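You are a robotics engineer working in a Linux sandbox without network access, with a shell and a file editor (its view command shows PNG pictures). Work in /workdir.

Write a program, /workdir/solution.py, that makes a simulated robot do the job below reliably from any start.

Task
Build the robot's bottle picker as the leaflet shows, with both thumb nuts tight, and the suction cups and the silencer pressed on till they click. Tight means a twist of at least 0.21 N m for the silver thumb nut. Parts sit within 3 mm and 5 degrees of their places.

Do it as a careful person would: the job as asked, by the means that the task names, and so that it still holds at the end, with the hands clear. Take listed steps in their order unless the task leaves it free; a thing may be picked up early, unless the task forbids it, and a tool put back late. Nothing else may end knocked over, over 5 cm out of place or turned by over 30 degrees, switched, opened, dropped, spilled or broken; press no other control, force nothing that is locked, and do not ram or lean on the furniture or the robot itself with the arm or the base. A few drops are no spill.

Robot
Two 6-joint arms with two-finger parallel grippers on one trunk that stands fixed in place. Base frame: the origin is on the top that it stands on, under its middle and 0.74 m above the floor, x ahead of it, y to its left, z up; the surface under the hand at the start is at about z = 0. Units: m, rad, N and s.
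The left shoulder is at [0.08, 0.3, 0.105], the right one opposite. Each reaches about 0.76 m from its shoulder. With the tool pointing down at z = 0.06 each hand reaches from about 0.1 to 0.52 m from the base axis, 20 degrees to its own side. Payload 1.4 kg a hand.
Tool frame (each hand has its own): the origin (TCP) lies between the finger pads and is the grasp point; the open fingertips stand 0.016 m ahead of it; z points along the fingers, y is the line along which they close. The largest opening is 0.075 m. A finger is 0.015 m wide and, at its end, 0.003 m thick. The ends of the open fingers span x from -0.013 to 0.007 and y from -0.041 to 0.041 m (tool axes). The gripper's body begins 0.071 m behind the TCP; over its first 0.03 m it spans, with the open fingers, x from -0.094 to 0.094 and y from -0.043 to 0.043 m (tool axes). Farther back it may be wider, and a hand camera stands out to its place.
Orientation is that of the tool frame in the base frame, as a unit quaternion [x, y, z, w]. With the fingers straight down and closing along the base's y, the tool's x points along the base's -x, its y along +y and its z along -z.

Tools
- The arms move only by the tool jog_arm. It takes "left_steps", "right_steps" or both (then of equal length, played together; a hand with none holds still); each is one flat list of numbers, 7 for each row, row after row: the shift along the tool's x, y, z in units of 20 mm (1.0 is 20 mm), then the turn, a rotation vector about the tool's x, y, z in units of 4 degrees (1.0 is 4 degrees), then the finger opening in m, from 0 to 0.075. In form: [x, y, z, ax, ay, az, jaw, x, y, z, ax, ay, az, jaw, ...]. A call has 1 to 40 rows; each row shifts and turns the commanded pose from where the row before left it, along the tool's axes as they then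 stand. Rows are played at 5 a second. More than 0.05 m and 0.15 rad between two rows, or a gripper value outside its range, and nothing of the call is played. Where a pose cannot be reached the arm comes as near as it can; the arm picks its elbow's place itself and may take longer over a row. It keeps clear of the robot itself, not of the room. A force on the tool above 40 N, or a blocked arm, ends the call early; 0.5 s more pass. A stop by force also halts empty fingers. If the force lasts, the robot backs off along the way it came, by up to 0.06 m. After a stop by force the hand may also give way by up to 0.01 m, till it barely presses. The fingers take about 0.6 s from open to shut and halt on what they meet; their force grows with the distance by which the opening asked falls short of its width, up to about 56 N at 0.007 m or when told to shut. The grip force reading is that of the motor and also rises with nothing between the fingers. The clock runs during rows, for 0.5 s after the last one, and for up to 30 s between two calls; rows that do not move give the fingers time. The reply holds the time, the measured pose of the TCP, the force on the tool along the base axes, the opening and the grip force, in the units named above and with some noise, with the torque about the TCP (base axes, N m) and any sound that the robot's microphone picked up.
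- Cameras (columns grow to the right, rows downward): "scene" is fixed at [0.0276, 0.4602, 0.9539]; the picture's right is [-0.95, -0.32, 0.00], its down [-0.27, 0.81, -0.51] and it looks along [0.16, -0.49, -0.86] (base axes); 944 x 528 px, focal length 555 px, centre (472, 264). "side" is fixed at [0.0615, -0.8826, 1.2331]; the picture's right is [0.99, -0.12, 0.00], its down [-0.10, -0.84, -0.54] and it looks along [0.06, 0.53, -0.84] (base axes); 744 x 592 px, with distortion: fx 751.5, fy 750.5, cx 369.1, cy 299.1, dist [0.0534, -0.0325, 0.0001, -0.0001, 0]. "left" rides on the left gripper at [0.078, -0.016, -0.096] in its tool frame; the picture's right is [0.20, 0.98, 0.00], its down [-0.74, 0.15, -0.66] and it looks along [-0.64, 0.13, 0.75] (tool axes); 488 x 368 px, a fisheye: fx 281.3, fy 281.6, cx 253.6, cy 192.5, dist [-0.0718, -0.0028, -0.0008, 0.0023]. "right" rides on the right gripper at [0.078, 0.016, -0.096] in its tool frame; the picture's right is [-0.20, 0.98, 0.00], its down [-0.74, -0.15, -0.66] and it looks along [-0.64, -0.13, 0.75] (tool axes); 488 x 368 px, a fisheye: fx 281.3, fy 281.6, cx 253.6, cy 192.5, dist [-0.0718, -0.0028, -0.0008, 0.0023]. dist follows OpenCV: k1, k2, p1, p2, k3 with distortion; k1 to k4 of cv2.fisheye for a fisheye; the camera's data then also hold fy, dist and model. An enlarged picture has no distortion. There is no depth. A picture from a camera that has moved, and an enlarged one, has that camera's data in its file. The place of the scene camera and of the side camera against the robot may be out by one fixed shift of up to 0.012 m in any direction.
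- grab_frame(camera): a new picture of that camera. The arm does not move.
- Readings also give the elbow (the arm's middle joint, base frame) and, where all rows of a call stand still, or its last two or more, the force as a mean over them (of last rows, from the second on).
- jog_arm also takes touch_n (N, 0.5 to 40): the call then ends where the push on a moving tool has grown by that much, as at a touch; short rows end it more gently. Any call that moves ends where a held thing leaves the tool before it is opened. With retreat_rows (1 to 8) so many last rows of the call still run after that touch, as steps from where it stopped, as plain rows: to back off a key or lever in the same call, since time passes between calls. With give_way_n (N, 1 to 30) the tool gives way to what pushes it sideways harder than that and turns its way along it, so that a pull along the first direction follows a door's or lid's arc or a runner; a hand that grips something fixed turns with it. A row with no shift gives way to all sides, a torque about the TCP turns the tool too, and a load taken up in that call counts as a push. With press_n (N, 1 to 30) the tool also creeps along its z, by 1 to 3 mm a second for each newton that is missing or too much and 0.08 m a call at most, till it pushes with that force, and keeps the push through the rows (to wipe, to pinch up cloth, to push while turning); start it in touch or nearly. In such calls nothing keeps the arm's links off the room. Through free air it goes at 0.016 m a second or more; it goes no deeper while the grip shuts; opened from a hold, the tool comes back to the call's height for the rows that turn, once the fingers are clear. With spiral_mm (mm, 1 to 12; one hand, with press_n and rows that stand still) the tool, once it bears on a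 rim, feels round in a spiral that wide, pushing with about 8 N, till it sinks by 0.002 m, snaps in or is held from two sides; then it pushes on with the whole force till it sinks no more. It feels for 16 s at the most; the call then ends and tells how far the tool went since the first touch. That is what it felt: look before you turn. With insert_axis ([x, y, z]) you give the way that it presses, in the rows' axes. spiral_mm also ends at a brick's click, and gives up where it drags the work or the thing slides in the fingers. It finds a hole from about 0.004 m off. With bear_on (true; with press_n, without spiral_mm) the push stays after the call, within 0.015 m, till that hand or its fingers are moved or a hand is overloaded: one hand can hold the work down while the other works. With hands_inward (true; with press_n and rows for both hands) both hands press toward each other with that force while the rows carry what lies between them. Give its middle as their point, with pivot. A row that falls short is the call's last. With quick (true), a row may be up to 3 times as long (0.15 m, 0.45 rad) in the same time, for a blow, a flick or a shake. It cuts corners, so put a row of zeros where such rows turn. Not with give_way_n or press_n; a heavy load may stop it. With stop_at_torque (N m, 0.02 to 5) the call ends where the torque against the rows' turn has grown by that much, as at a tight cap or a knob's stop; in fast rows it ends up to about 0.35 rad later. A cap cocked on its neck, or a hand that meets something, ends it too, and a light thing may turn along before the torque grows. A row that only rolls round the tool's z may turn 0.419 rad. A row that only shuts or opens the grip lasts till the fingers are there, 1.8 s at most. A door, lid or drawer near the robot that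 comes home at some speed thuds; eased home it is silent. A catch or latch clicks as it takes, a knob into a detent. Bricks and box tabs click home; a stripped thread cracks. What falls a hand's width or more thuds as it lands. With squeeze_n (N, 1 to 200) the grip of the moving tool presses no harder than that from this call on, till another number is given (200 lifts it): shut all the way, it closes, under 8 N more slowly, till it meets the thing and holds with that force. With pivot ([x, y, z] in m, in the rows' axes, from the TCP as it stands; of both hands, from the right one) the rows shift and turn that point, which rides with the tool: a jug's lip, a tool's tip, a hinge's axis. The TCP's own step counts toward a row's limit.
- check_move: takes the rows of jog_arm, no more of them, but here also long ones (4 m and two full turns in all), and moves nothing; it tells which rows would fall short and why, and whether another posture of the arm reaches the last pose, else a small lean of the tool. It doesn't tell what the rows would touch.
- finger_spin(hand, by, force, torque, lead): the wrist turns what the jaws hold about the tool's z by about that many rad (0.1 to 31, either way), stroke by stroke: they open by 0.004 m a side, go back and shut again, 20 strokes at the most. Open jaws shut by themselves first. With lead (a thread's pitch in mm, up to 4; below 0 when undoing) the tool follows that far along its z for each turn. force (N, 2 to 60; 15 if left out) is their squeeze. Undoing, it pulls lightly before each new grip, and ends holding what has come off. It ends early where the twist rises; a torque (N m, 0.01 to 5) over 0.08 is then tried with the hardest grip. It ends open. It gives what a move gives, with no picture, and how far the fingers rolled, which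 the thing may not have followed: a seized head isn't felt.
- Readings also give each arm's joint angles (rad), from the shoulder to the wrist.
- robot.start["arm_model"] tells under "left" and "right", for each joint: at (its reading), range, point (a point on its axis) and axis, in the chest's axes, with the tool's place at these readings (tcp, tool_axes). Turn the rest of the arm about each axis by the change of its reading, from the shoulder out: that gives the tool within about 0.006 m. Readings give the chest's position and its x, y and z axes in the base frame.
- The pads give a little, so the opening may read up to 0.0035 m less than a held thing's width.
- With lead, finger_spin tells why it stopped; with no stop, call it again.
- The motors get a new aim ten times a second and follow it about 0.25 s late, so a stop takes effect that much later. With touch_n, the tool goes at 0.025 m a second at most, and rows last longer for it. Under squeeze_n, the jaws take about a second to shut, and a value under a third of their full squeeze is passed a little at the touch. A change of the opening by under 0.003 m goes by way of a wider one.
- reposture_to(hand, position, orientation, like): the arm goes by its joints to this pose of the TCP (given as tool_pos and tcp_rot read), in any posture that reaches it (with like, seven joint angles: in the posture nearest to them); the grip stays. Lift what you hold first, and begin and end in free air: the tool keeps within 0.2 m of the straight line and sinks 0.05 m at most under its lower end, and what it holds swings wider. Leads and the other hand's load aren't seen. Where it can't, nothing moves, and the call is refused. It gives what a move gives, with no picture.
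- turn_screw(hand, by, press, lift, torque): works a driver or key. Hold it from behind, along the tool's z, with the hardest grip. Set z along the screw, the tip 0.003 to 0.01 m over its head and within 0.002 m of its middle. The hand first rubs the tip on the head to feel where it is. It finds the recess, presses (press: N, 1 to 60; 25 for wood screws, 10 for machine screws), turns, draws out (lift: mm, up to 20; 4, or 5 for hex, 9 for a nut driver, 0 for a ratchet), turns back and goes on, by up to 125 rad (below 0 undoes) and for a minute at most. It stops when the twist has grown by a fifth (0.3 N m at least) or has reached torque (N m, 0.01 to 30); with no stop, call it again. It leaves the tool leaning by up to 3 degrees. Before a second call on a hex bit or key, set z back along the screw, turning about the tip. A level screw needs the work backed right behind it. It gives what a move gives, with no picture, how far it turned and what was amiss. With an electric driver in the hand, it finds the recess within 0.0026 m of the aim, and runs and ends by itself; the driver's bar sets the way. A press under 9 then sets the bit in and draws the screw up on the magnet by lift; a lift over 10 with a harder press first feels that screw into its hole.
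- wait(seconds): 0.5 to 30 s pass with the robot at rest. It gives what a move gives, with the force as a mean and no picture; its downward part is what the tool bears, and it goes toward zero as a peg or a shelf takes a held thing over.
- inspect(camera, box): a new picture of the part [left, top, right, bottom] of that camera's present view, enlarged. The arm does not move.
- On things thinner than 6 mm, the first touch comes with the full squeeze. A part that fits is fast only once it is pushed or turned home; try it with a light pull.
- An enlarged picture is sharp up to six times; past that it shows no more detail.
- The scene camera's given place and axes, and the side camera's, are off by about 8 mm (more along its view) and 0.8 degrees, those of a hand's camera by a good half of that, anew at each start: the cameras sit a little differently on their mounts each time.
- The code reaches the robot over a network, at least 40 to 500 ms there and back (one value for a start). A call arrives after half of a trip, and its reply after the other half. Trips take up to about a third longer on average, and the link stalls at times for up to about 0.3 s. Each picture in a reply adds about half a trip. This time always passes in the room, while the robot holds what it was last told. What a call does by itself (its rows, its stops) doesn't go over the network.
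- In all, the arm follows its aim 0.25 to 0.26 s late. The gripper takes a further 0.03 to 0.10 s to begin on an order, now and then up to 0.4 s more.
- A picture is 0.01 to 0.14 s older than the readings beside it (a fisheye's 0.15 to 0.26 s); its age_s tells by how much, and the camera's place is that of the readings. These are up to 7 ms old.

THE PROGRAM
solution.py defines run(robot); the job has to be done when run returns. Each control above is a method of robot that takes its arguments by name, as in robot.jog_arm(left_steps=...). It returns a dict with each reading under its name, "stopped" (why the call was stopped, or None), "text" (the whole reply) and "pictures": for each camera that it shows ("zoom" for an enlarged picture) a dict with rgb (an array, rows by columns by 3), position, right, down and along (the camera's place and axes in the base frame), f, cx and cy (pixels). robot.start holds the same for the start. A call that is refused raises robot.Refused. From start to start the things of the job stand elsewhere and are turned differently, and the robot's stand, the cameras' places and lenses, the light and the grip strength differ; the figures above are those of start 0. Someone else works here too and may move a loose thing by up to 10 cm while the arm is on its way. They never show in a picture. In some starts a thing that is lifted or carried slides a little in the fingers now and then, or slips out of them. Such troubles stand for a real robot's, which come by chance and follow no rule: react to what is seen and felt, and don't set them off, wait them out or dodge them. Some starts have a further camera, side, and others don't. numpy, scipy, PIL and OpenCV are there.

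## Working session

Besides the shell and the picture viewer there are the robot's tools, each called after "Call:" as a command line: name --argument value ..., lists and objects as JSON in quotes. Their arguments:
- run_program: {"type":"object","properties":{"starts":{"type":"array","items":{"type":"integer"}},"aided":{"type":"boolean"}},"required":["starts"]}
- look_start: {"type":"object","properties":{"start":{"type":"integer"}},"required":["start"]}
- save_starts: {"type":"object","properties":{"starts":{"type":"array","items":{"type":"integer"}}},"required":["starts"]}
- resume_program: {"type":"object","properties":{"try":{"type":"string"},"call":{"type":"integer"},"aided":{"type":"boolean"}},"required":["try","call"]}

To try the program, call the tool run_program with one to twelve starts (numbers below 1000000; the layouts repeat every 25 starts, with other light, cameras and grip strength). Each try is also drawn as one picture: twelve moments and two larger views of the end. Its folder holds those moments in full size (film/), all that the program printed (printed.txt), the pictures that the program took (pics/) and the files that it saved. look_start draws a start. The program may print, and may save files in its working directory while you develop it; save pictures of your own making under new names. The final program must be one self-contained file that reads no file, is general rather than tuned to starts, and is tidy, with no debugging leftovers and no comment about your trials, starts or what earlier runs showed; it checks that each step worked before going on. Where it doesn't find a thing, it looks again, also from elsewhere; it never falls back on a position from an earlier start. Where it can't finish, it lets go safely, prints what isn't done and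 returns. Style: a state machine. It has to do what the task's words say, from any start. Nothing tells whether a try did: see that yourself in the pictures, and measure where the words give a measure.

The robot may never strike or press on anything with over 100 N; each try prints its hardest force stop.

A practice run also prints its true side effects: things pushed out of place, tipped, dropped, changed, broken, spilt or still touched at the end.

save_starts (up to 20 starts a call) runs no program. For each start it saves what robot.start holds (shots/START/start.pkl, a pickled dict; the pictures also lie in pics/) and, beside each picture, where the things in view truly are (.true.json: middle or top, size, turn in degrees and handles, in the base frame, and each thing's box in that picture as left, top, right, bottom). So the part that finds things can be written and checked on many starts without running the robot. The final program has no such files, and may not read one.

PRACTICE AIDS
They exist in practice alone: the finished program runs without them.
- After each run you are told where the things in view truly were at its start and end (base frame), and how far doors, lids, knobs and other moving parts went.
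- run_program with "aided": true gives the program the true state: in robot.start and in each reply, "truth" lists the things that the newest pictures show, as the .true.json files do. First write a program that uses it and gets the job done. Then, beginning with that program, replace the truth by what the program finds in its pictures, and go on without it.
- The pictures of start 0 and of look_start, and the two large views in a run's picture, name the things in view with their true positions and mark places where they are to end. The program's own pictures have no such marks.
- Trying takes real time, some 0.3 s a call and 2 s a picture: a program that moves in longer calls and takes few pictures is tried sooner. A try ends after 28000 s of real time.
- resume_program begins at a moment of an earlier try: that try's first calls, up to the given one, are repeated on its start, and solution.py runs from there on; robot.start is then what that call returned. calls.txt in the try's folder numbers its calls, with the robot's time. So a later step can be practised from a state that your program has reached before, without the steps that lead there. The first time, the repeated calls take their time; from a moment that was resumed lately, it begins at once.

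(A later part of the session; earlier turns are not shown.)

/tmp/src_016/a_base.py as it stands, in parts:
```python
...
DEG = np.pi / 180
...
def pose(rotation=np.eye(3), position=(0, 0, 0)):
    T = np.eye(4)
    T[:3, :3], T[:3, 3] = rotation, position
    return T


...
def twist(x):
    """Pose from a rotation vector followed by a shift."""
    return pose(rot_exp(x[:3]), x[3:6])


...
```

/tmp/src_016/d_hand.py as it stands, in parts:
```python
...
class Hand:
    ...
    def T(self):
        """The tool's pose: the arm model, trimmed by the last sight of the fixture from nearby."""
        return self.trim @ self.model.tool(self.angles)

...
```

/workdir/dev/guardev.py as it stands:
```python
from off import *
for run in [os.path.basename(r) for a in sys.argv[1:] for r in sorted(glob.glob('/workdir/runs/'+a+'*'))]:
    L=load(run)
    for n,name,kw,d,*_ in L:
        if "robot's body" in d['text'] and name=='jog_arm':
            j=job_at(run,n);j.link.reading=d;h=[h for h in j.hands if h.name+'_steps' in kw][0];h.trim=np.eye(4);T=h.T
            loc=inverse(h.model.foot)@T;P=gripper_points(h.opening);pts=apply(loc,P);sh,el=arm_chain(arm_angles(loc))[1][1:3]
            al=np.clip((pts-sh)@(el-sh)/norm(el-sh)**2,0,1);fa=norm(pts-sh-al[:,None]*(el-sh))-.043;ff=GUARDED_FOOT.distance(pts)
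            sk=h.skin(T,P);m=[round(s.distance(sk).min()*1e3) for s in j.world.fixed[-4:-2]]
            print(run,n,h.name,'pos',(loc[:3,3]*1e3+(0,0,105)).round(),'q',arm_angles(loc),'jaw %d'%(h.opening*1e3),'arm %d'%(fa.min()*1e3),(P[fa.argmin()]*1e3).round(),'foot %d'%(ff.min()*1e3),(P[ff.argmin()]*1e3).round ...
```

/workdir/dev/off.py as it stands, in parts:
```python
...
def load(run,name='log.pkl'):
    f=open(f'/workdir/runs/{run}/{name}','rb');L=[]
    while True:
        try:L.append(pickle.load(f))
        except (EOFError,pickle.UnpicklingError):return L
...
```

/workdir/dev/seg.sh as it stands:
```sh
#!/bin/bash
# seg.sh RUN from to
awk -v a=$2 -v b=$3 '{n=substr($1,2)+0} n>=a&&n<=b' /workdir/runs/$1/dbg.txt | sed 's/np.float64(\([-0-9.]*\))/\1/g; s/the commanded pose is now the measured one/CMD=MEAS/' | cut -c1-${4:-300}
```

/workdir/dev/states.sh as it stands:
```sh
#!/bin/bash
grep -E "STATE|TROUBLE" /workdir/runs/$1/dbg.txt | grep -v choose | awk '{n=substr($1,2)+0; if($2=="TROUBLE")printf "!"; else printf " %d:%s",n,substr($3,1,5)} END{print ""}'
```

```bash
cd /workdir && for s in 9 8 6 32; do echo "== $s"; dev/states.sh 016_start$s; done; cd dev; timeout 200 python3 seatev.py 016 | tail -24; timeout 100 python3 guardev.py 016 | tail
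```

```text
== 9
 0:find_ 0:calib 34:searc 68:fetch 73:align 76:seat 79:check 97:fetch 102:align 108:seat 111:check 121:fetch 127:align 132:seat 136:check 137:fetch 142:align 148:seat 151:check 152:fetch 159:align 163:seat 166:check 168:fetch 174:hand_ 188:align 193:seat 196:check 197:fetch 203:align 209:seat 212:check 213:fetch 219:align 222:seat 223:screw 277:check 281:fetch 287:set_d 292:fetch 298:align! 299:recov 304:searc 307:fetch 312:align 317:seat 318:screw 374:check 375:fetch 381:align 385:seat 392:check 393:fetch 399:align 402:seat 408:check 409:fetch 414:align 416:align 419:seat 425:check 426:fetch 431:align 434:seat 439:check 440:fetch 445:align 449:seat 455:check 456:fetch 462:align 468:seat 474:check 475:fetch 481:set_d 486:fetch 492:align 496:seat 501:check 502:finis
== 8
 0:find_ 0:calib 34:searc 70:fetch 76:align 79:seat 82:check 83:fetch 88:align! 89:recov 94:searc 97:fetch 103:align 109:seat 112:check 113:fetch 118:align 124:seat 127:check 128:fetch 134:align 139:seat 142:check 143:fetch 148:align 154:seat 157:check 158:fetch 164:align 168:seat 171:check 172:fetch 178:align 184:seat 187:check 188:fetch 193:align 196:seat 197:screw 252:check 253:fetch 260:align 264:seat 265:screw 350:check! 355:recov 357:fetch 363:screw 426:check 427:fetch 432:align 438:seat 444:check 448:fetch 454:align 460:seat 466:check 470:fetch 476:align 482:seat 488:check 492:fetch 497:align 503:seat 508:check 512:fetch 518:align 522:seat 527:check 531:fetch 537:align 543:seat 549:check 565:fetch 570:align 574:seat 579:check 580:finis
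== 6
 0:find_ 0:calib 34:searc 62:fetch 68:align 73:seat 76:check 77:fetch 83:align 89:seat 92:check 93:fetch 99:align 102:seat 105:check 106:fetch 111:align 117:seat 120:check 121:fetch 128:align 133:seat 136:check 137:fetch 145:align 151:seat 154:check 155:fetch 160:align 165:seat 168:check 171:fetch 178:align! 179:recov 184:check! 189:recov 191:searc 196:fetch 203:align 207:seat 208:screw 265:check 266:fetch 273:align 277:seat 278:screw 343:check 344:fetch 351:align 355:seat 361:check 362:fetch 369:align 371:align 374:seat 380:check 382:fetch 387:align 393:seat 398:check 399:fetch! 407:recov 415:fetch! 425:recov 436:fetch 442:align 448:seat 454:check 465:fetch 471:align 477:seat 484:check 495:fetch 501:align 507:seat 517:check 518:fetch 524:set_d! 527:recov 532:searc 535:fetch 541:align 547:seat 553:check 554:finis
== 32
 0:find_ 0:calib 34:searc 74:fetch 81:align 87:seat 90:check 92:fetch 97:align 103:seat 106:check 108:fetch 114:align 117:seat 120:check 122:fetch! 126:recov 129:fetch 136:align 141:seat 144:check 145:fetch 151:align 157:seat 160:check 161:fetch 166:align 169:seat 172:check 173:fetch 178:align 184:seat 187:check 188:fetch 195:align 199:seat 200:screw 256:check 257:fetch 263:align 266:seat 267:screw 320:check 321:fetch 326:align 332:seat 338:check 339:fetch 344:align 350:seat 357:check 358:fetch 364:align 370:seat 376:check 377:fetch 383:align 386:seat 392:check 393:fetch 399:align 403:seat 409:check 410:fetch 416:align 422:seat 427:check 428:fetch 434:align 440:seat 448:check 449:finis
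start3 148 l cup stem at y = 75 mm slant 39 believed [ 0.1 -0.8 18.4] true-bel [ 0.   0.7 -0.6] tilt 1 calls 3  
start3 349 l silencer at y = 0 mm slant 33 believed [-0.9  1.1 12.3] true-bel [ 0.7  0.2 -2. ] tilt 2 calls 8  
start30 145 l cup stem at y = 75 mm slant 35 believed [ 1.4 -0.6 18. ] true-bel [-0.4  0.4 -0.1] tilt 0 calls 3  
start30 438 r tion cup at y = 125 mm slant 25 believed [-0.6  0.7 12.9] true-bel [-0.4 -0.7 -0.5] tilt 0 calls 6  
start32 141 l cup stem at y = -25 mm slant 0 believed [-0.4  0.2 16.7] true-bel [1.4 0.9 0.2] tilt 0 calls 3  
start32 157 l cup stem at y = -75 mm slant 0 believed [ 0.6 -0.5 17.8] true-bel [0.6 1.4 0.1] tilt 1 calls 3  
start32 169 l up stem at y = -125 mm slant 35 believed [ 0.3  0.1 16.3] true-bel [-0.2 -0.  -0.5] tilt 0 calls 3  
start32 440 r tion cup at y = -25 mm slant 25 believed [ 0.9  0.8 15.4] true-bel [-0.8  0.3  0.9] tilt 1 calls 8  
start34 143 l cup stem at y = 25 mm slant 0 believed [ 0.5 -0.1 18.3] true-bel [-1.4 -1.  -0.4] tilt 0 calls 3  
start34 441 r tion cup at y = -25 mm slant 0 believed [-0.6 -0.4 12.1] true-bel [-0.4 -1.7  0.2] tilt 1 calls 6  
start35 335 l silencer at y = 0 mm slant 35 believed [ 0.7 -0.9 16.8] true-bel [-1.7 -0.3  0.5] tilt 2 calls 14  
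start35 450 r tion cup at y = 125 mm slant 35 believed [ 0.8 -0.3 12.7] true-bel [ 0.2  1.4 -0.3] tilt 0 calls 6  
start36 384 r tion cup at y = -25 mm slant 0 believed [-0.6 -0.6 12.7] true-bel [ 0.7 -1.4 -0.4] tilt 0 calls 5  
start6 73 l cup stem at y = 125 mm slant 0 believed [-0.  -0.2 17.3] true-bel [ 1.1  1.2 -1.4] tilt 0 calls 3  
start6 448 r tion cup at y = -25 mm slant 0 believed [-0.8 -0.1 13.8] true-bel [1.8 0.1 0.6] tilt 1 calls 6  
start6 507 r ction cup at y = 75 mm slant 24 believed [ 0.8  1.7 15.3] true-bel [ 0.2 -0.6  0.1] tilt 0 calls 10  
start8 168 l cup stem at y = 75 mm slant 25 believed [ 0.3  0.2 16.3] true-bel [-0.3 -0.1  0.6] tilt 0 calls 3  
start8 543 r ion cup at y = -125 mm slant 24 believed [ 0.1  0.4 12. ] true-bel [-0.1 -0.4  0.4] tilt 0 calls 6  
start8 574 r tion cup at y = -75 mm slant 35 believed [ 0.1  0.3 13.1] true-bel [-0.2 -0.2  0.3] tilt 0 calls 5  
start9 193 r cup stem at y = -75 mm slant 0 believed [ 0.3  0.4 16.9] true-bel [ 0.7 -1.4 -0.1] tilt 0 calls 3  
0 8 159 fail 0.0 spiral 0.0
8 20 19 fail 0.0 spiral 0.0
20 30 7 fail 0.0 spiral 0.0
30 50 7 fail 0.0 spiral 0.0
016_start6 404 left pos [  42. -437.   54.] q [-1.38  0.61 -0.26 -0.36 -0.    1.89] jaw 55 arm 170 [ -85.   40. -200.] foot 240 [-92.  53. -71.] mast [67, 97]
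016_start6 406 left pos [  41. -437.   53.] q [-1.38  0.61 -0.26 -0.36 -0.    1.89] jaw 55 arm 170 [ -85.   40. -200.] foot 240 [-92.  53. -71.] mast [67, 96]
016_start6 420 left pos [  42. -438.   41.] q [-1.47  0.61 -0.23 -0.63 -0.09 -0.35] jaw 55 arm 174 [ 100.  -36. -125.] foot 198 [ 100.  -36. -125.] mast [50, 75]
016_start6 422 left pos [  42. -438.   38.] q [-1.47  0.62 -0.22 -0.64 -0.09 -0.35] jaw 55 arm 174 [ 100.  -36. -125.] foot 199 [ 100.  -36. -125.] mast [49, 74]
016_start6 424 left pos [  42. -438.   38.] q [-1.47  0.62 -0.22 -0.64 -0.09 -0.35] jaw 55 arm 175 [ 100.  -36. -125.] foot 199 [ 100.  -36. -125.] mast [49, 74]
```

```bash
cd /workdir && grep -n -B12 -A6 "pop" runs/016_start36/dbg.txt | sed 's/np.float64(\([-0-9.]*\))/\1/g' | cut -c1-200; echo; dev/seg.sh 016_start8 260 426 170 | grep -v "settle" | head -90
```

```text
389-[417] hold suction cup [0.86 0.83] 0.86 [ 3.9   0.81  0.67 -0.4  -0.19 -0.94]
390-[418] settle [-0.83  0.11  0.3 ] 0.86
391-[419] settle [0.86 1.9  0.45] 2.16
392-[420] settle [-0.4  -0.47 -2.43] 1.49
393-[421] settle [ 0.96 -1.25 -0.37] 1.68
394-[421] STATE seat right 915.9
395-[422]    >> jog_arm {'touch_n': 6} ["stopped in row 6 (right hand): the force on the tool changed by as much as was asked; the commanded pose now lies on the row's line, as far along as the tool g
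396-[422] feel [ 0.07 -0.77 -0.2 ] [ 0.4 -0.1  2.2]
397-[423]    >> jog_arm {} ['heard: snap']
398-[423] press 97.9 2.8
399-[424] press 97.59 5.0
400-[425] press 97.18 8.4
401:[426]    >> jog_arm {} ['heard: pop']
402-[428] STATE check right 926.1
403-[429] sight right 380 0.79 [-1.76  1.9  -3.77 -0.25 -1.12  0.67]
404-[429] check suction cup at y = 75 mm 0.88 [-6.46 -1.45  0.    0.32 -1.07 -0.78]
405-[429] STATE choose right 926.1
406-[430]    >> check_move {} ["right hand would fall short: row 5, 6, 7, 8, 9, 10, 11, 12, 13, 14, 15, 16, 17 (row 5: the arm would meet the robot's body; short by 0.013 m and 0.052 rad; no clear pos
407-[431]    >> check_move {} ['every row is in reach']

[260] shut 26.6 [-0.7 -1.1  1.1]
[260] STATE choose right 580.3
[260] STATE align right 580.3
[262] sight right 176 0.83 [ 7.61 -1.22 -4.9  -0.58  0.21 -0.41]
[262] hold thumb nut [0.59 0.57] 0.59 [ 10.41  11.63 -33.78   0.57   0.15  -0.36]
[264] STATE seat right 593.0
[265]    >> jog_arm {'touch_n': 6} ["stopped in row 4 (right hand): the force on the tool changed by as much as was asked; the commanded pose now lies on the row's line, 
[265] feel [0.4  0.81 7.14] [-1.6 -1.9 -2.2]
[265] STATE screw right 594.5
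[266] stroke [-0.42  1.19 24.87] [-1.2 -3.1 -3.8] [ 0.4  -0.19  0.  ]
[271] stroke [ 0.24  2.21 18.45] [-0.9 -2.6 -0.8] [-0.01 -0.04  0.06]
[276] stroke [-1.38  1.55 20.17] [-2.3 -1.7 -0.7] [ 0.02  0.   -0.02]
[280] stroke [ 0.11  0.76 21.52] [-0.3  0.5  0.6] [-0.03  0.    0.01]
[284] stroke [-1.19  0.26 22.3 ] [-1.5 -2.8 -0.1] [0.   0.03 0.03]
[288] stroke [-0.2   0.76 21.81] [-0.7 -2.3 -0.9] [-0.03  0.02  0.01]
[292] stroke [ 0.03  0.65 21.5 ] [-2.6 -1.1 -0.2] [-0.16 -0.08  0.05]
[296] stroke [-0.44  0.86 19.71] [-1.4 -4.3  0.1] [ 0.36 -0.19  0.02]
[300] stroke [-0.54  1.15 19.2 ] [-2.2 -3.6 -1.1] [ 0.28 -0.23  0.05]
[304] stroke [-0.66  1.44 20.58] [-1.5 -2.2  0.2] [ 0.05 -0.03  0.03]
[309] stroke [-0.03  1.02 19.29] [-1.6 -1.4 -1. ] [-0.33  0.04  0.03]
[313] stroke [-0.75  1.43 19.68] [-0.4 -1.8  0. ] [-0.3   0.13  0.02]
[317] stroke [-0.43  1.22 19.09] [-2.1 -2.7  0.1] [-0.03 -0.05  0.07]
[321] stroke [-0.12  1.02 19.7 ] [-1.2 -1.2 -0.1] [-0.35  0.12  0.02]
[325] stroke [ 0.15  0.83 20.61] [-1.6 -0.5 -0.5] [-0.37  0.14  0.05]
[329] stroke [-1.15  1.63 19.27] [0.7 1.5 0. ] [-0.05  0.    0.04]
[333] stroke [ 0.06  0.84 19.11] [-1.6 -2.6 -0.3] [ 0.08 -0.09 -0.02]
[337] stroke [ 0.05  0.43 20.11] [-1.3 -1.1  0.4] [ 0.01 -0.08  0.01]
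[341] stroke [-0.86  1.34 19.89] [-1.3 -2.5  0.3] [ 0.06 -0.17  0.09]
[345] stroke [ 0.27  0.23 18.91] [-1.8 -2.7  0.2] [ 0.07 -0.12  0.02]
[350] STATE check right 696.6
[351] sight right 159 0.82 [-1.31  2.05 -4.19 -0.74 -0.96  0.9 ]
[351] check thumb nut at y = -175 mm 0.68 [ 1.08 -4.92  0.    0.59  0.5   6.74]
[353] sight right 156 0.75 [ 1.41 -1.16 -2.25 -0.69 -0.35 -1.43]
[353] check thumb nut at y = -175 mm 0.66 [ 1.23  2.77 -0.    0.24  1.17  6.13]
[355] sight right 86 0.76 [-0.12 -0.8   1.79 -0.26 -0.49 -1.22]
[355] check thumb nut at y = -175 mm 0.7 [ 1.84  5.22  0.   -0.26 -0.27  7.2 ]
[355] TROUBLE the thumb nut at y = -175 mm is not home
[355] STATE recover right 705.5
[357] STATE choose right 708.0
[357] grasp left 2.07 [  -0.21 -175.28   72.2 ] [-0.68  0.49 -0.2  -0.29 -0.04 -0.06]
[357] STATE fetch right 708.0
[360] track thumb nut 0.69 [-0.32 -0.07  0.  ] [ 0.75  0.62 -0.71]
[360] identify [  -0.21 -175.28   72.2 ] ('thumb nut', 0.69, array([   0.56, -174.68,   71.46]), 0)
[362] feel [ 0.86  0.   -1.59] [ 1.6 -0.9  0.5]
[363] shut 26.3 [ 0.9 -1.4  1.4]
[363] STATE screw left 726.9
[364] stroke [ 0.17  0.36 24.01] [-1.2 -0.8  1.8] [-0.32 -0.18  0.03]
[369] stroke [ 0.99  0.46 18.43] [-0.9  1.  -1.3] [-0.34 -0.24  0.05]
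[373] stroke [ 0.1   0.47 18.04] [ 0.4 -0.2  0. ] [-0.01  0.01  0.03]
[378] stroke [-0.49 -0.64 20.12] [-0.4  0.3 -0.6] [-0.4  -0.14  0.03]
[382] stroke [ 0.98  0.16 19.42] [1.1 0.3 0.6] [-0.22 -0.15  0.05]
[386] stroke [ 0.19 -0.54 18.44] [1.2 0.2 0.8] [-0.11  0.07  0.04]
[390] stroke [-0.4  -0.54 18.64] [1.  0.1 1.7] [-0.24  0.01  0.08]
[394] stroke [ 0.58  0.37 16.93] [ 1.1 -1.7  0. ] [0.04 0.2  0.01]
[399] stroke [-0.11 -0.24 19.62] [-0.2 -0.3  1.1] [-0.31 -0.06  0.03]
[403]    >> jog_arm {'stop_at_torque': 0.25} ['stopped in row 26 (left hand): the torque grew by the amount asked; CMD=MEAS']
[411] tighten 0.4 [0.07, 0.19, 0.23, 0.23, 0.26, 0.26, 0.4, 0.34]
[417]    >> jog_arm {'stop_at_torque': 0.25} ['stopped in row 2 (left hand): the torque grew by the amount asked; CMD=MEAS']
[423] tighten 0.36 [0.0, 0.17, 0.27, 0.37, 0.42, 0.43]
[426] STATE check left 908.4
```

```bash
cd /workdir && dev/seg.sh 016_start6 399 426 260; echo; dev/seg.sh 016_start32 122 130 260
```

```text
[399] sight right 403 0.84 [ 3.68  0.75 -1.13  0.54  0.6   0.12]
[399] check suction cup at y = -75 mm 0.87 [-3.54 -2.11  0.    0.02  0.82 -0.54]
[399] STATE choose right 958.7
[399] grasp left 0.59 [-230.93 -190.88   11.37] [-1.47  0.61 -0.2  -0.58  0.02  1.96]
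[399] STATE fetch right 958.7
[402] track suction cup 0.91 [ 0.53 -0.03  0.  ] [0.88 1.   1.75]
[402] identify [-230.93 -190.88   11.37] ('suction cup', 0.91, array([-230.04, -189.88,   13.11]), 0)
[404]    >> jog_arm {'touch_n': 6} ["left hand out of reach, approached as far as the arm can: row 1 (row 1: the arm would meet the robot's body; short by 0.003 m and 0.0 rad)"]
[405] feel [-0.76  0.51 30.21] [-1.   0.1  0.1]
[406]    >> jog_arm {'touch_n': 6} ["left hand out of reach, approached as far as the arm can: row 2 (row 2: the arm would meet the robot's body; short by 0.004 m and 0.0 rad)"]
[407] feel [-0.86  0.93 29.22] [-0.4 -0.4  0. ]
[407] TROUBLE the fingers met something on their way down to the suction cup
[407] STATE recover left 983.8
[409] STATE choose left 986.0
[410]    >> check_move {} ["left hand would fall short: row 4, 5, 10, 14 (row 4: the arm would meet the robot's body; short by 0.002 m and 0.07 rad; no clear posture reaches the last pose from here)"]
[411]    >> check_move {} ["left hand would fall short: row 2, 3, 4, 5, 6, 7, 8, 9, 10, 11, 12, 13, 14, 15, 16, 17 (row 2: the arm would meet the robot's body; short by 0.005 m and 0.192 rad; no clear posture reaches the last pose from here; it does with the t
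[412]    >> check_move {} ["left hand would fall short: row 2, 3, 4, 5, 6, 7, 8, 9, 10, 11, 12, 13, 14, 15, 16, 17 (row 2: the arm would meet the robot's body; short by 0.028 m and 0.663 rad; no clear posture reaches the last pose from here)"]
[413]    >> check_move {} ["left hand would fall short: row 3, 4, 5, 10, 14 (row 3: the arm would meet the robot's body; short by 0.002 m and 0.105 rad; no clear posture reaches the last pose from here)"]
[414]    >> check_move {} ["left hand would fall short: row 2, 3, 4, 5, 6, 7, 8, 9, 10, 11, 12, 13, 14, 15, 16, 17 (row 2: the arm would meet the robot's body; short by 0.032 m and 0.733 rad; no clear posture reaches the last pose from here)"]
[415]    >> check_move {} ["left hand would fall short: row 3, 4, 5, 6, 7, 8, 9, 10, 11, 12, 13, 14, 15, 16, 17 (row 3: the arm would meet the robot's body; short by 0.002 m and 0.192 rad; no clear posture reaches the last pose from here)"]
[415] grasp left 1.4 [-230.04 -189.88   13.11] [-1.56  0.6  -0.2  -0.82 -0.05 -0.3 ]
[415] STATE fetch left 986.0
[418] track suction cup 0.82 [-0.73  0.6   0.  ] [-1.2  -1.5   0.83]
[418] identify [-230.04 -189.88   13.11] ('suction cup', 0.82, array([-231.24, -191.38,   13.93]), 0)
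[420]    >> jog_arm {'touch_n': 6} ["left hand out of reach, approached as far as the arm can: row 4 (row 4: the arm would meet the robot's body; short by 0.004 m and 0.0 rad)"]
[421] feel [ 0.89  0.18 16.51] [ 0.2 -0.1 -0.7]
[422]    >> jog_arm {'touch_n': 6} ["left hand out of reach, approached as far as the arm can: row 3 (row 3: the arm would meet the robot's body; short by 0.004 m and 0.0 rad)"]
[423] feel [ 0.62  0.23 14.21] [ 0.1 -0.1  0.7]
[424]    >> jog_arm {'touch_n': 6} ["left hand out of reach, approached as far as the arm can: row 2 (row 2: the arm would meet the robot's body; short by 0.004 m and 0.0 rad)"]
[425] feel [ 0.71  0.34 14.01] [-0.9 -1.1  0.4]
[425] TROUBLE the fingers met something on their way down to the suction cup
[425] STATE recover left 1007.3

[122]    >> check_move {} ['every row is in reach']
[122] grasp left 0.96 [167.25 300.74  27.95] [ 0.24  0.78 -0.48 -0.29  0.   -1.8 ]
[122] STATE fetch left 223.0
[124] track cup stem 0.82 [-0.35  0.31  0.  ] [-1.15 -1.27 -0.82]
[124] identify [167.25 300.74  27.95] ('cup stem', 0.82, array([166.1 , 299.49,  27.16]), 0)
[126] feel [0.53 0.83 4.67] [0.1 0.1 0.2]
[126] TROUBLE the fingers met something on their way down to the cup stem
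[126] STATE recover left 232.6
[128] STATE choose left 234.2
[129]    >> check_move {} ['every row is in reach']
[129] grasp left 1.08 [-156.98  189.88   26.24] [ 0.61 -0.46  0.96 -0.49  0.01  0.97]
[129] STATE fetch left 234.2
```

```bash
cd /workdir/dev && cat tr.py cmd.py | head -40; python3 tr.py 016_start36 'suction cup' 420 429 | cut -c1-220; echo; python3 tr.py 016_start8 'silver thumb nut' 262 292 | cut -c1-220;  python3 tr.py 016_start8 'silver thumb nut' 362 375 | cut -c1-220
```

```text
"""changes of the truth along an aided run"""
from off import *
L=load(sys.argv[1]);pat=sys.argv[2] if len(sys.argv)>2 else '';a=int(sys.argv[3]) if len(sys.argv)>3 else 0;b=int(sys.argv[4]) if len(sys.argv)>4 else 9999
B=inverse(cell_truth(L[0][3]['truth']));old=None
for n,name,kw,d,_,t in L:
    cur={(t['name'],tuple(t['centre']),t['tilt']) for t in d.get('truth',[]) if pat in t['name']}
    if old is not None and a<=n<=b:
        for c in cur-old: print(n,name,c[0],apply(B,c[1])*1e3,c[2])
    old=cur|(old or set()) if False else cur
"""true commanded pose by integrating the rows"""
from off import *
def commanded(run):
    L=load(run);out=[];rp=lambda d,h:pose(Rotation.from_quat(d[h+'_tcp_rot']).as_matrix(),d[h+'_tool_pos'])
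    A={h:rp(L[0][3],h) for h in('left','right')};root={'left':shift(.06,.3,.105),'right':shift(.06,-.3,.105)}
    for n,name,kw,d,*_ in L:
        if name!='jog_arm':continue
        for h in A:
            if h+'_steps' in kw:
                P=[A[h]]
                for x in np.reshape(kw[h+'_steps'],(-1,7)):P.append(P[-1]@twist(np.r_[x[3:6]*4*DEG,x[:3]*.02]))
                A[h]=P[-1];R=rp(d,h)
                if 'measured one' in d['text']:A[h]=R
                elif d['stopped'] or 'out of reach' in d['text']:A[h]=min((blend(a,b,t) for a,b in zip(P,P[1:]) for t in np.linspace(0,1,13)),key=lambda T:norm(untwist(inverse(R)@T)*(.1,.1,.1,1,1,1)))
                out.append((n,h,arm_angles(inverse(root[h])@A[h]),arm_angles(inverse(root[h])@R),A[h],R,d,kw))
    return out
420 jog_arm suction cup [  0.  75. 102.] 1
421 jog_arm suction cup [  1.  74. 103.] 1
422 jog_arm suction cup [ 0. 75. 91.] 1
424 jog_arm suction cup [ 0. 75. 91.] 0
426 jog_arm suction cup [ 0. 75. 92.] 0

263 jog_arm silver thumb nut [   0. -175.   77.] 0
264 jog_arm silver thumb nut [  -1. -176.   76.] 1
265 jog_arm silver thumb nut [   0. -175.   72.] 0
271 jog_arm silver thumb nut [   1. -172.   74.] 1
272 jog_arm silver thumb nut [   0. -175.   72.] 0
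279 jog_arm silver thumb nut [   0. -175.   72.] 1
280 jog_arm silver thumb nut [   0. -176.   74.] 1
281 jog_arm silver thumb nut [   0. -175.   72.] 0
284 jog_arm silver thumb nut [   0. -176.   75.] 0
285 jog_arm silver thumb nut [   0. -175.   72.] 0
288 jog_arm silver thumb nut [   1. -176.   74.] 0
289 jog_arm silver thumb nut [   0. -175.   72.] 0
369 jog_arm silver thumb nut [   0. -175.   70.] 0
```

```bash
cd /workdir/dev && cat > zlog.py <<'E'
"""zlog.py RUN hand from to: rows' net shift, read height, force"""
from off import *
L=load(sys.argv[1]);h=sys.argv[2];a,b=map(int,sys.argv[3:5]);old=None
for n,name,kw,d,*_ in L:
    if h+'_tool_pos' not in d: continue
    p=np.array(d[h+'_tool_pos'])*1e3
    if a<=n<=b and h+'_steps' in kw:
        r=np.reshape(kw[h+'_steps'],(-1,7));T=pose(Rotation.from_quat(q).as_matrix())
        for x in r:T=T@twist(np.r_[x[3:6]*4*DEG,x[:3]*.02])
        print(n,'rows',len(r),'cmd',(T[:3,3]*1e3).round(1),'roll %.2f'%(r[:,5].sum()*4*DEG),'jaw %d'%(r[-1,6]*1e3),'moved',(p-old).round(1),'w %.1f'%(d[h+'_width']*1e3),'F',np.array(d[h+'_force']),'M',np.array(d[h+'_ft_torque']),'STOP'*bool(d['stopped']),[l for l in d['text'].split('\n') if 'heard' in l] or '')
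    old=p;q=d[h+'_tcp_rot']
E
python3 zlog.py 016_start36 right 419 428; echo; python3 zlog.py 016_start8 right 263 285; echo; python3 zlog.py 016_start8 left 361 370
python3 - <<'E'
from off import *
import collections
# forces around presses in all of 016
for r in sorted(glob.glob('/workdir/runs/016*')):
    L=load(os.path.basename(r));out=[]
    for i,(n,name,kw,d,*_) in enumerate(L):
        if 'heard: snap' in d['text']:
            h=[k[:-6] for k in kw if 'steps' in k][0];F=[];k=i
            while np.reshape(L[k][2][h+'_steps'],(-1,7))[-1,6]==0:F.append(L[k][3][h+'_force'][2]);k+=1
            out.append('%.0f>%.0f>%.0f|%.0f'%(F[0],max(F),F[-1],L[k][3][h+'_force'][2]))
    print(r[-7:],*out)
E
```

```text
419 rows 3 cmd [ 0.8 -0.1 -0.3] roll 0.00 jaw 0 moved [1.7 1.8 0.2] w 39.1 F [-1.9 -1.7 -1. ] M [ 0.01 -0.01  0.02]  
420 rows 3 cmd [-0.9 -1.9 -0.5] roll 0.00 jaw 0 moved [-1.3 -2.4 -3. ] w 39.1 F [ 1.2  1.6 -0.1] M [ 0.   -0.01 -0.02]  
421 rows 3 cmd [0.4 0.5 2.5] roll 0.00 jaw 0 moved [ 1.4 -0.8  2.1] w 39.1 F [ 0.3  0.2 -0.3] M [ 0.01 -0.02 -0.03]  
422 rows 6 cmd [ -0.2  -0.1 -16. ] roll 0.00 jaw 0 moved [ -1.    0.4 -12.8] w 39.1 F [ 0.4 -0.1  2.2] M [-0.04 -0.04  0.01] STOP 
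423 rows 3 cmd [-0.1 -0.  -2. ] roll 0.00 jaw 0 moved [ 0.1 -0.1 -0.4] w 39.1 F [1.5 2.6 5. ] M [-0.39  0.05 -0.04]  ['heard: snap']
424 rows 3 cmd [-0.1 -0.  -2. ] roll 0.00 jaw 0 moved [-0.5  0.4 -0.3] w 39.1 F [1.7 1.4 7.2] M [-0.48  0.11  0.01]  
425 rows 3 cmd [-0. -0. -2.] roll 0.00 jaw 0 moved [-0.2  0.1 -0.4] w 39.1 F [ 2.3  2.8 10.6] M [-0.71  0.25  0.02]  
426 rows 2 cmd [0.1 0.  4.7] roll -0.00 jaw 0 moved [0.3 0.  1.1] w 39.1 F [-0.1 -0.8  0.5] M [ 0.02  0.03 -0.01]  ['heard: pop']
427 rows 3 cmd [0. 0. 0.] roll 0.00 jaw 51 moved [ 0.2 -0.1 -0.4] w 51.0 F [-0.6  1.2  1.6] M [-0.07 -0.03 -0.02]  
428 rows 6 cmd [ 0.3 -0.4 34.8] roll 0.00 jaw 51 moved [-0.1  0.2 33.8] w 51.0 F [-0.1 -0.7 -0.1] M [ 0.01 -0.02 -0.02]  

263 rows 4 cmd [-1.6 -1.1 -7.8] roll 0.00 jaw 0 moved [-0.7 -1.2 -8. ] w 26.6 F [-1.4 -0.8 -1.6] M [-0.02  0.01  0.  ]  
264 rows 3 cmd [-0.9  0.1  0.2] roll 0.00 jaw 0 moved [-1.3  0.  -0.5] w 26.6 F [-0.3 -0.8 -0.4] M [-0.02 -0.03  0.01]  
265 rows 5 cmd [ -0.4   0.  -15.5] roll 0.00 jaw 0 moved [ 0.7  0.9 -4.7] w 26.6 F [-1.6 -1.9 -2.2] M [ 0.07 -0.07  0.  ] STOP 
266 rows 1 cmd [-0. -0.  0.] roll 0.00 jaw 0 moved [-0.6  0.2  0. ] w 26.6 F [-1.2 -3.1 -3.8] M [ 0.4  -0.19  0.  ]  
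267 rows 2 cmd [0. 0. 0.] roll 0.00 jaw 40 moved [-0.5 -0.8 -1. ] w 39.8 F [0.3 1.3 0.4] M [-0.02 -0.02  0.01]  
268 rows 1 cmd [ 0.3 -0.1  0. ] roll 0.10 jaw 40 moved [0.9 0.1 2.7] w 39.8 F [-0.3 -0.3  0. ] M [ 0.   -0.03  0.02]  
269 rows 3 cmd [ 0.2 -0.6 -6.8] roll -0.00 jaw 40 moved [ -0.8  -2.3 -10.1] w 39.8 F [ 0.1  1.2 -0.1] M [ 0.02 -0.01  0.  ]  
270 rows 2 cmd [0. 0. 0.] roll 0.00 jaw 0 moved [1.1 2.  0.7] w 26.7 F [-0.7 -1.2 -0.5] M [-0.04 -0.02  0.02]  
271 rows 1 cmd [ 0.3 -0.2 -0. ] roll 0.10 jaw 0 moved [0.5 1.9 1.4] w 26.7 F [-0.9 -2.6 -0.8] M [-0.01 -0.04  0.06]  
272 rows 2 cmd [0. 0. 0.] roll 0.00 jaw 40 moved [-0.8 -1.8 -0.1] w 39.5 F [-0.5 -0.5  0.5] M [ 0.03 -0.02  0.  ]  
273 rows 1 cmd [-0.3  0.1  0. ] roll -0.10 jaw 40 moved [-1.  -1.1 -1.6] w 39.5 F [ 0.9  2.9 -0.6] M [-0.01 -0.04 -0.02]  
274 rows 3 cmd [1.2 0.7 2.9] roll -0.00 jaw 40 moved [0.8 2.1 4.5] w 39.5 F [-0.8 -2.2 -0.3] M [ 0.04  0.01 -0.02]  
275 rows 2 cmd [0. 0. 0.] roll 0.00 jaw 0 moved [-0.6  0.  -0.8] w 27.1 F [-0.2 -0.7  0.3] M [ 0.05 -0.03 -0.01]  
276 rows 1 cmd [ 0.3 -0.2 -0. ] roll 0.10 jaw 0 moved [ 0.   0.1 -0.3] w 27.1 F [-2.3 -1.7 -0.7] M [ 0.02  0.   -0.02]  
277 rows 2 cmd [0. 0. 0.] roll 0.00 jaw 40 moved [ 0.  -1.3 -1.2] w 39.9 F [0.8 1.8 0.5] M [0.01 0.   0.  ]  
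278 rows 1 cmd [-0.3  0.1  0. ] roll -0.10 jaw 40 moved [0.5 0.  1.1] w 39.9 F [2.5 1.8 0.8] M [ 0.01  0.02 -0.03]  
279 rows 2 cmd [0. 0. 0.] roll 0.00 jaw 0 moved [ 0.1  0.6 -0.3] w 26.8 F [1.9 2.7 0.4] M [0.02 0.01 0.01]  
280 rows 1 cmd [ 0.3 -0.2 -0. ] roll 0.10 jaw 0 moved [ 0.9 -0.1  1.7] w 26.8 F [-0.3  0.5  0.6] M [-0.03  0.    0.01]  
281 rows 2 cmd [0. 0. 0.] roll 0.00 jaw 40 moved [-1.1 -0.3 -1.8] w 39.7 F [1.  0.9 1.4] M [ 0.03 -0.01  0.07]  
282 rows 1 cmd [-0.3  0.1  0. ] roll -0.10 jaw 40 moved [ 0.1 -0.8 -0.7] w 39.7 F [0.6 2.2 0.3] M [-0.01  0.02 -0.01]  
283 rows 2 cmd [0. 0. 0.] roll 0.00 jaw 0 moved [0.3 0.8 0.5] w 26.2 F [-1.3 -0.4  1. ] M [-0.01  0.    0.01]  
284 rows 1 cmd [ 0.3 -0.2 -0. ] roll 0.10 jaw 0 moved [-0.6 -0.2  2.8] w 26.2 F [-1.5 -2.8 -0.1] M [0.   0.03 0.03]  
285 rows 2 cmd [0. 0. 0.] roll 0.00 jaw 40 moved [ 0.6 -0.8 -1.1] w 40.5 F [0.5 1.1 0.3] M [-0.03  0.03 -0.03]  

361 rows 3 cmd [ 1.4  0.6 -7.6] roll 0.00 jaw 44 moved [ 1.5  0.6 -5.7] w 44.3 F [0.  0.2 0.7] M [ 0.02  0.01 -0.02]  
362 rows 7 cmd [  1.6  -0.2 -21.7] roll 0.00 jaw 44 moved [  2.5  -0.2 -23.3] w 44.3 F [ 1.6 -0.9  0.5] M [-0.01  0.01  0.04]  
363 rows 3 cmd [0. 0. 0.] roll 0.00 jaw 0 moved [ 0.1 -0.5  0.4] w 26.3 F [ 0.9 -1.4  1.4] M [ 0.04 -0.13  0.02]  
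364 rows 15 cmd [-0.   2.7 -1.8] roll 1.90 jaw 0 moved [-1.5  2.7 -1.7] w 26.3 F [-1.2 -0.8  1.8] M [-0.32 -0.18  0.03]  
365 rows 2 cmd [0. 0. 0.] roll 0.00 jaw 40 moved [ 0.7  0.  -0.5] w 40.0 F [-1.8 -0.7 -0.7] M [-0.02  0.    0.  ]  
366 rows 27 cmd [ 2.  -4.5  3.2] roll -3.50 jaw 40 moved [ 3.5 -4.7  3.4] w 40.0 F [ 0.9 -0.4 -0.2] M [0.01 0.03 0.02]  
367 rows 3 cmd [-1.5  1.8 -4. ] roll -0.00 jaw 40 moved [-2.8  2.6 -4.6] w 40.0 F [ 0.9 -0.2 -0.7] M [ 0.04 -0.02 -0.03]  
368 rows 2 cmd [0. 0. 0.] roll 0.00 jaw 0 moved [ 1.4 -0.6  0.2] w 26.9 F [ 1.1 -0.9  0. ] M [ 0.02  0.05 -0.04]  
369 rows 27 cmd [-2.9  2.5 -4. ] roll 3.50 jaw 0 moved [-2.   2.8 -4.1] w 26.9 F [-0.9  1.  -1.3] M [-0.34 -0.24  0.05]  
370 rows 2 cmd [0. 0. 0.] roll 0.00 jaw 40 moved [ 0.2 -0.7  0. ] w 39.8 F [-0.1  0.7 -1.1] M [-0.02 -0.01  0.03]  
start25 -2>6>-2|-1 -2>6>2|0 4>12>-2|0 -4>7>1|-1 -3>8>-1|0 -1>8>-1|-1 -4>3>-4|0
start27 -2>6>0|0 0>7>1|-0 -1>10>1|0 2>10>0|1 -1>9>-2|0 -3>8>-1|1 -2>5>-1|0
start29 -1>8>-0|0 -1>8>-2|-0 -4>10>0|0 2>12>-0|1 -3>10>-0|0 1>12>-1|1 -4>9>-1|-0
_start3 -0>9>-1|-1 -2>7>-0|0 -0>11>-0|0 2>11>-2|-0 2>12>5|1 -0>7>-2|-1 3>15>-1|-0
start30 -3>7>1|-0 5>15>0|0 1>10>-4|-1 -1>6>-1|-1 2>14>-3|0 2>9>-1|0 2>9>-1|0
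start32 7>11>-1|-0 5>19>-1|-0 -3>7>-4|0 1>9>-3|0 -2>9>0|0 -1>6>0|-0 2>11>-4|-1
start34 -2>6>-2|0 1>8>5|-0 -2>9>-1|-1 -3>6>0|-0 -2>10>1|-1 1>8>-1|-1 -1>8>-3|-1
start35 -2>8>-0|-1 1>12>1|-1 -4>11>2|-0 -3>9>-1|-0 4>11>-5|0 1>10>-0|0 -0>7>-1|0
start36 2>10>-3|-0 1>10>-1|-1 0>8>-0|0 -4>6>0|0 -2>5>1|0 5>11>0|2 1>10>-1|-1
_start6 -2>7>-3|-1 -1>8>-5|-0 -1>6>-2|-0 -3>6>-3|-0 -0>8>-2|-0 4>13>-4|-1 5>16>3|0
_start8 3>12>-2|-1 -3>9>-1|1 -1>11>-2|-0 -3>7>0|-1 -3>6>-1|-1 -3>4>-3|0 -4>4>-1|-0
_start9 0>8>-1|1 7>12>-1|-0 -3>8>0|0 -3>7>-3|-0 -2>9>-2|-0 -2>6>-2|1 -2>5>-1|-1
```

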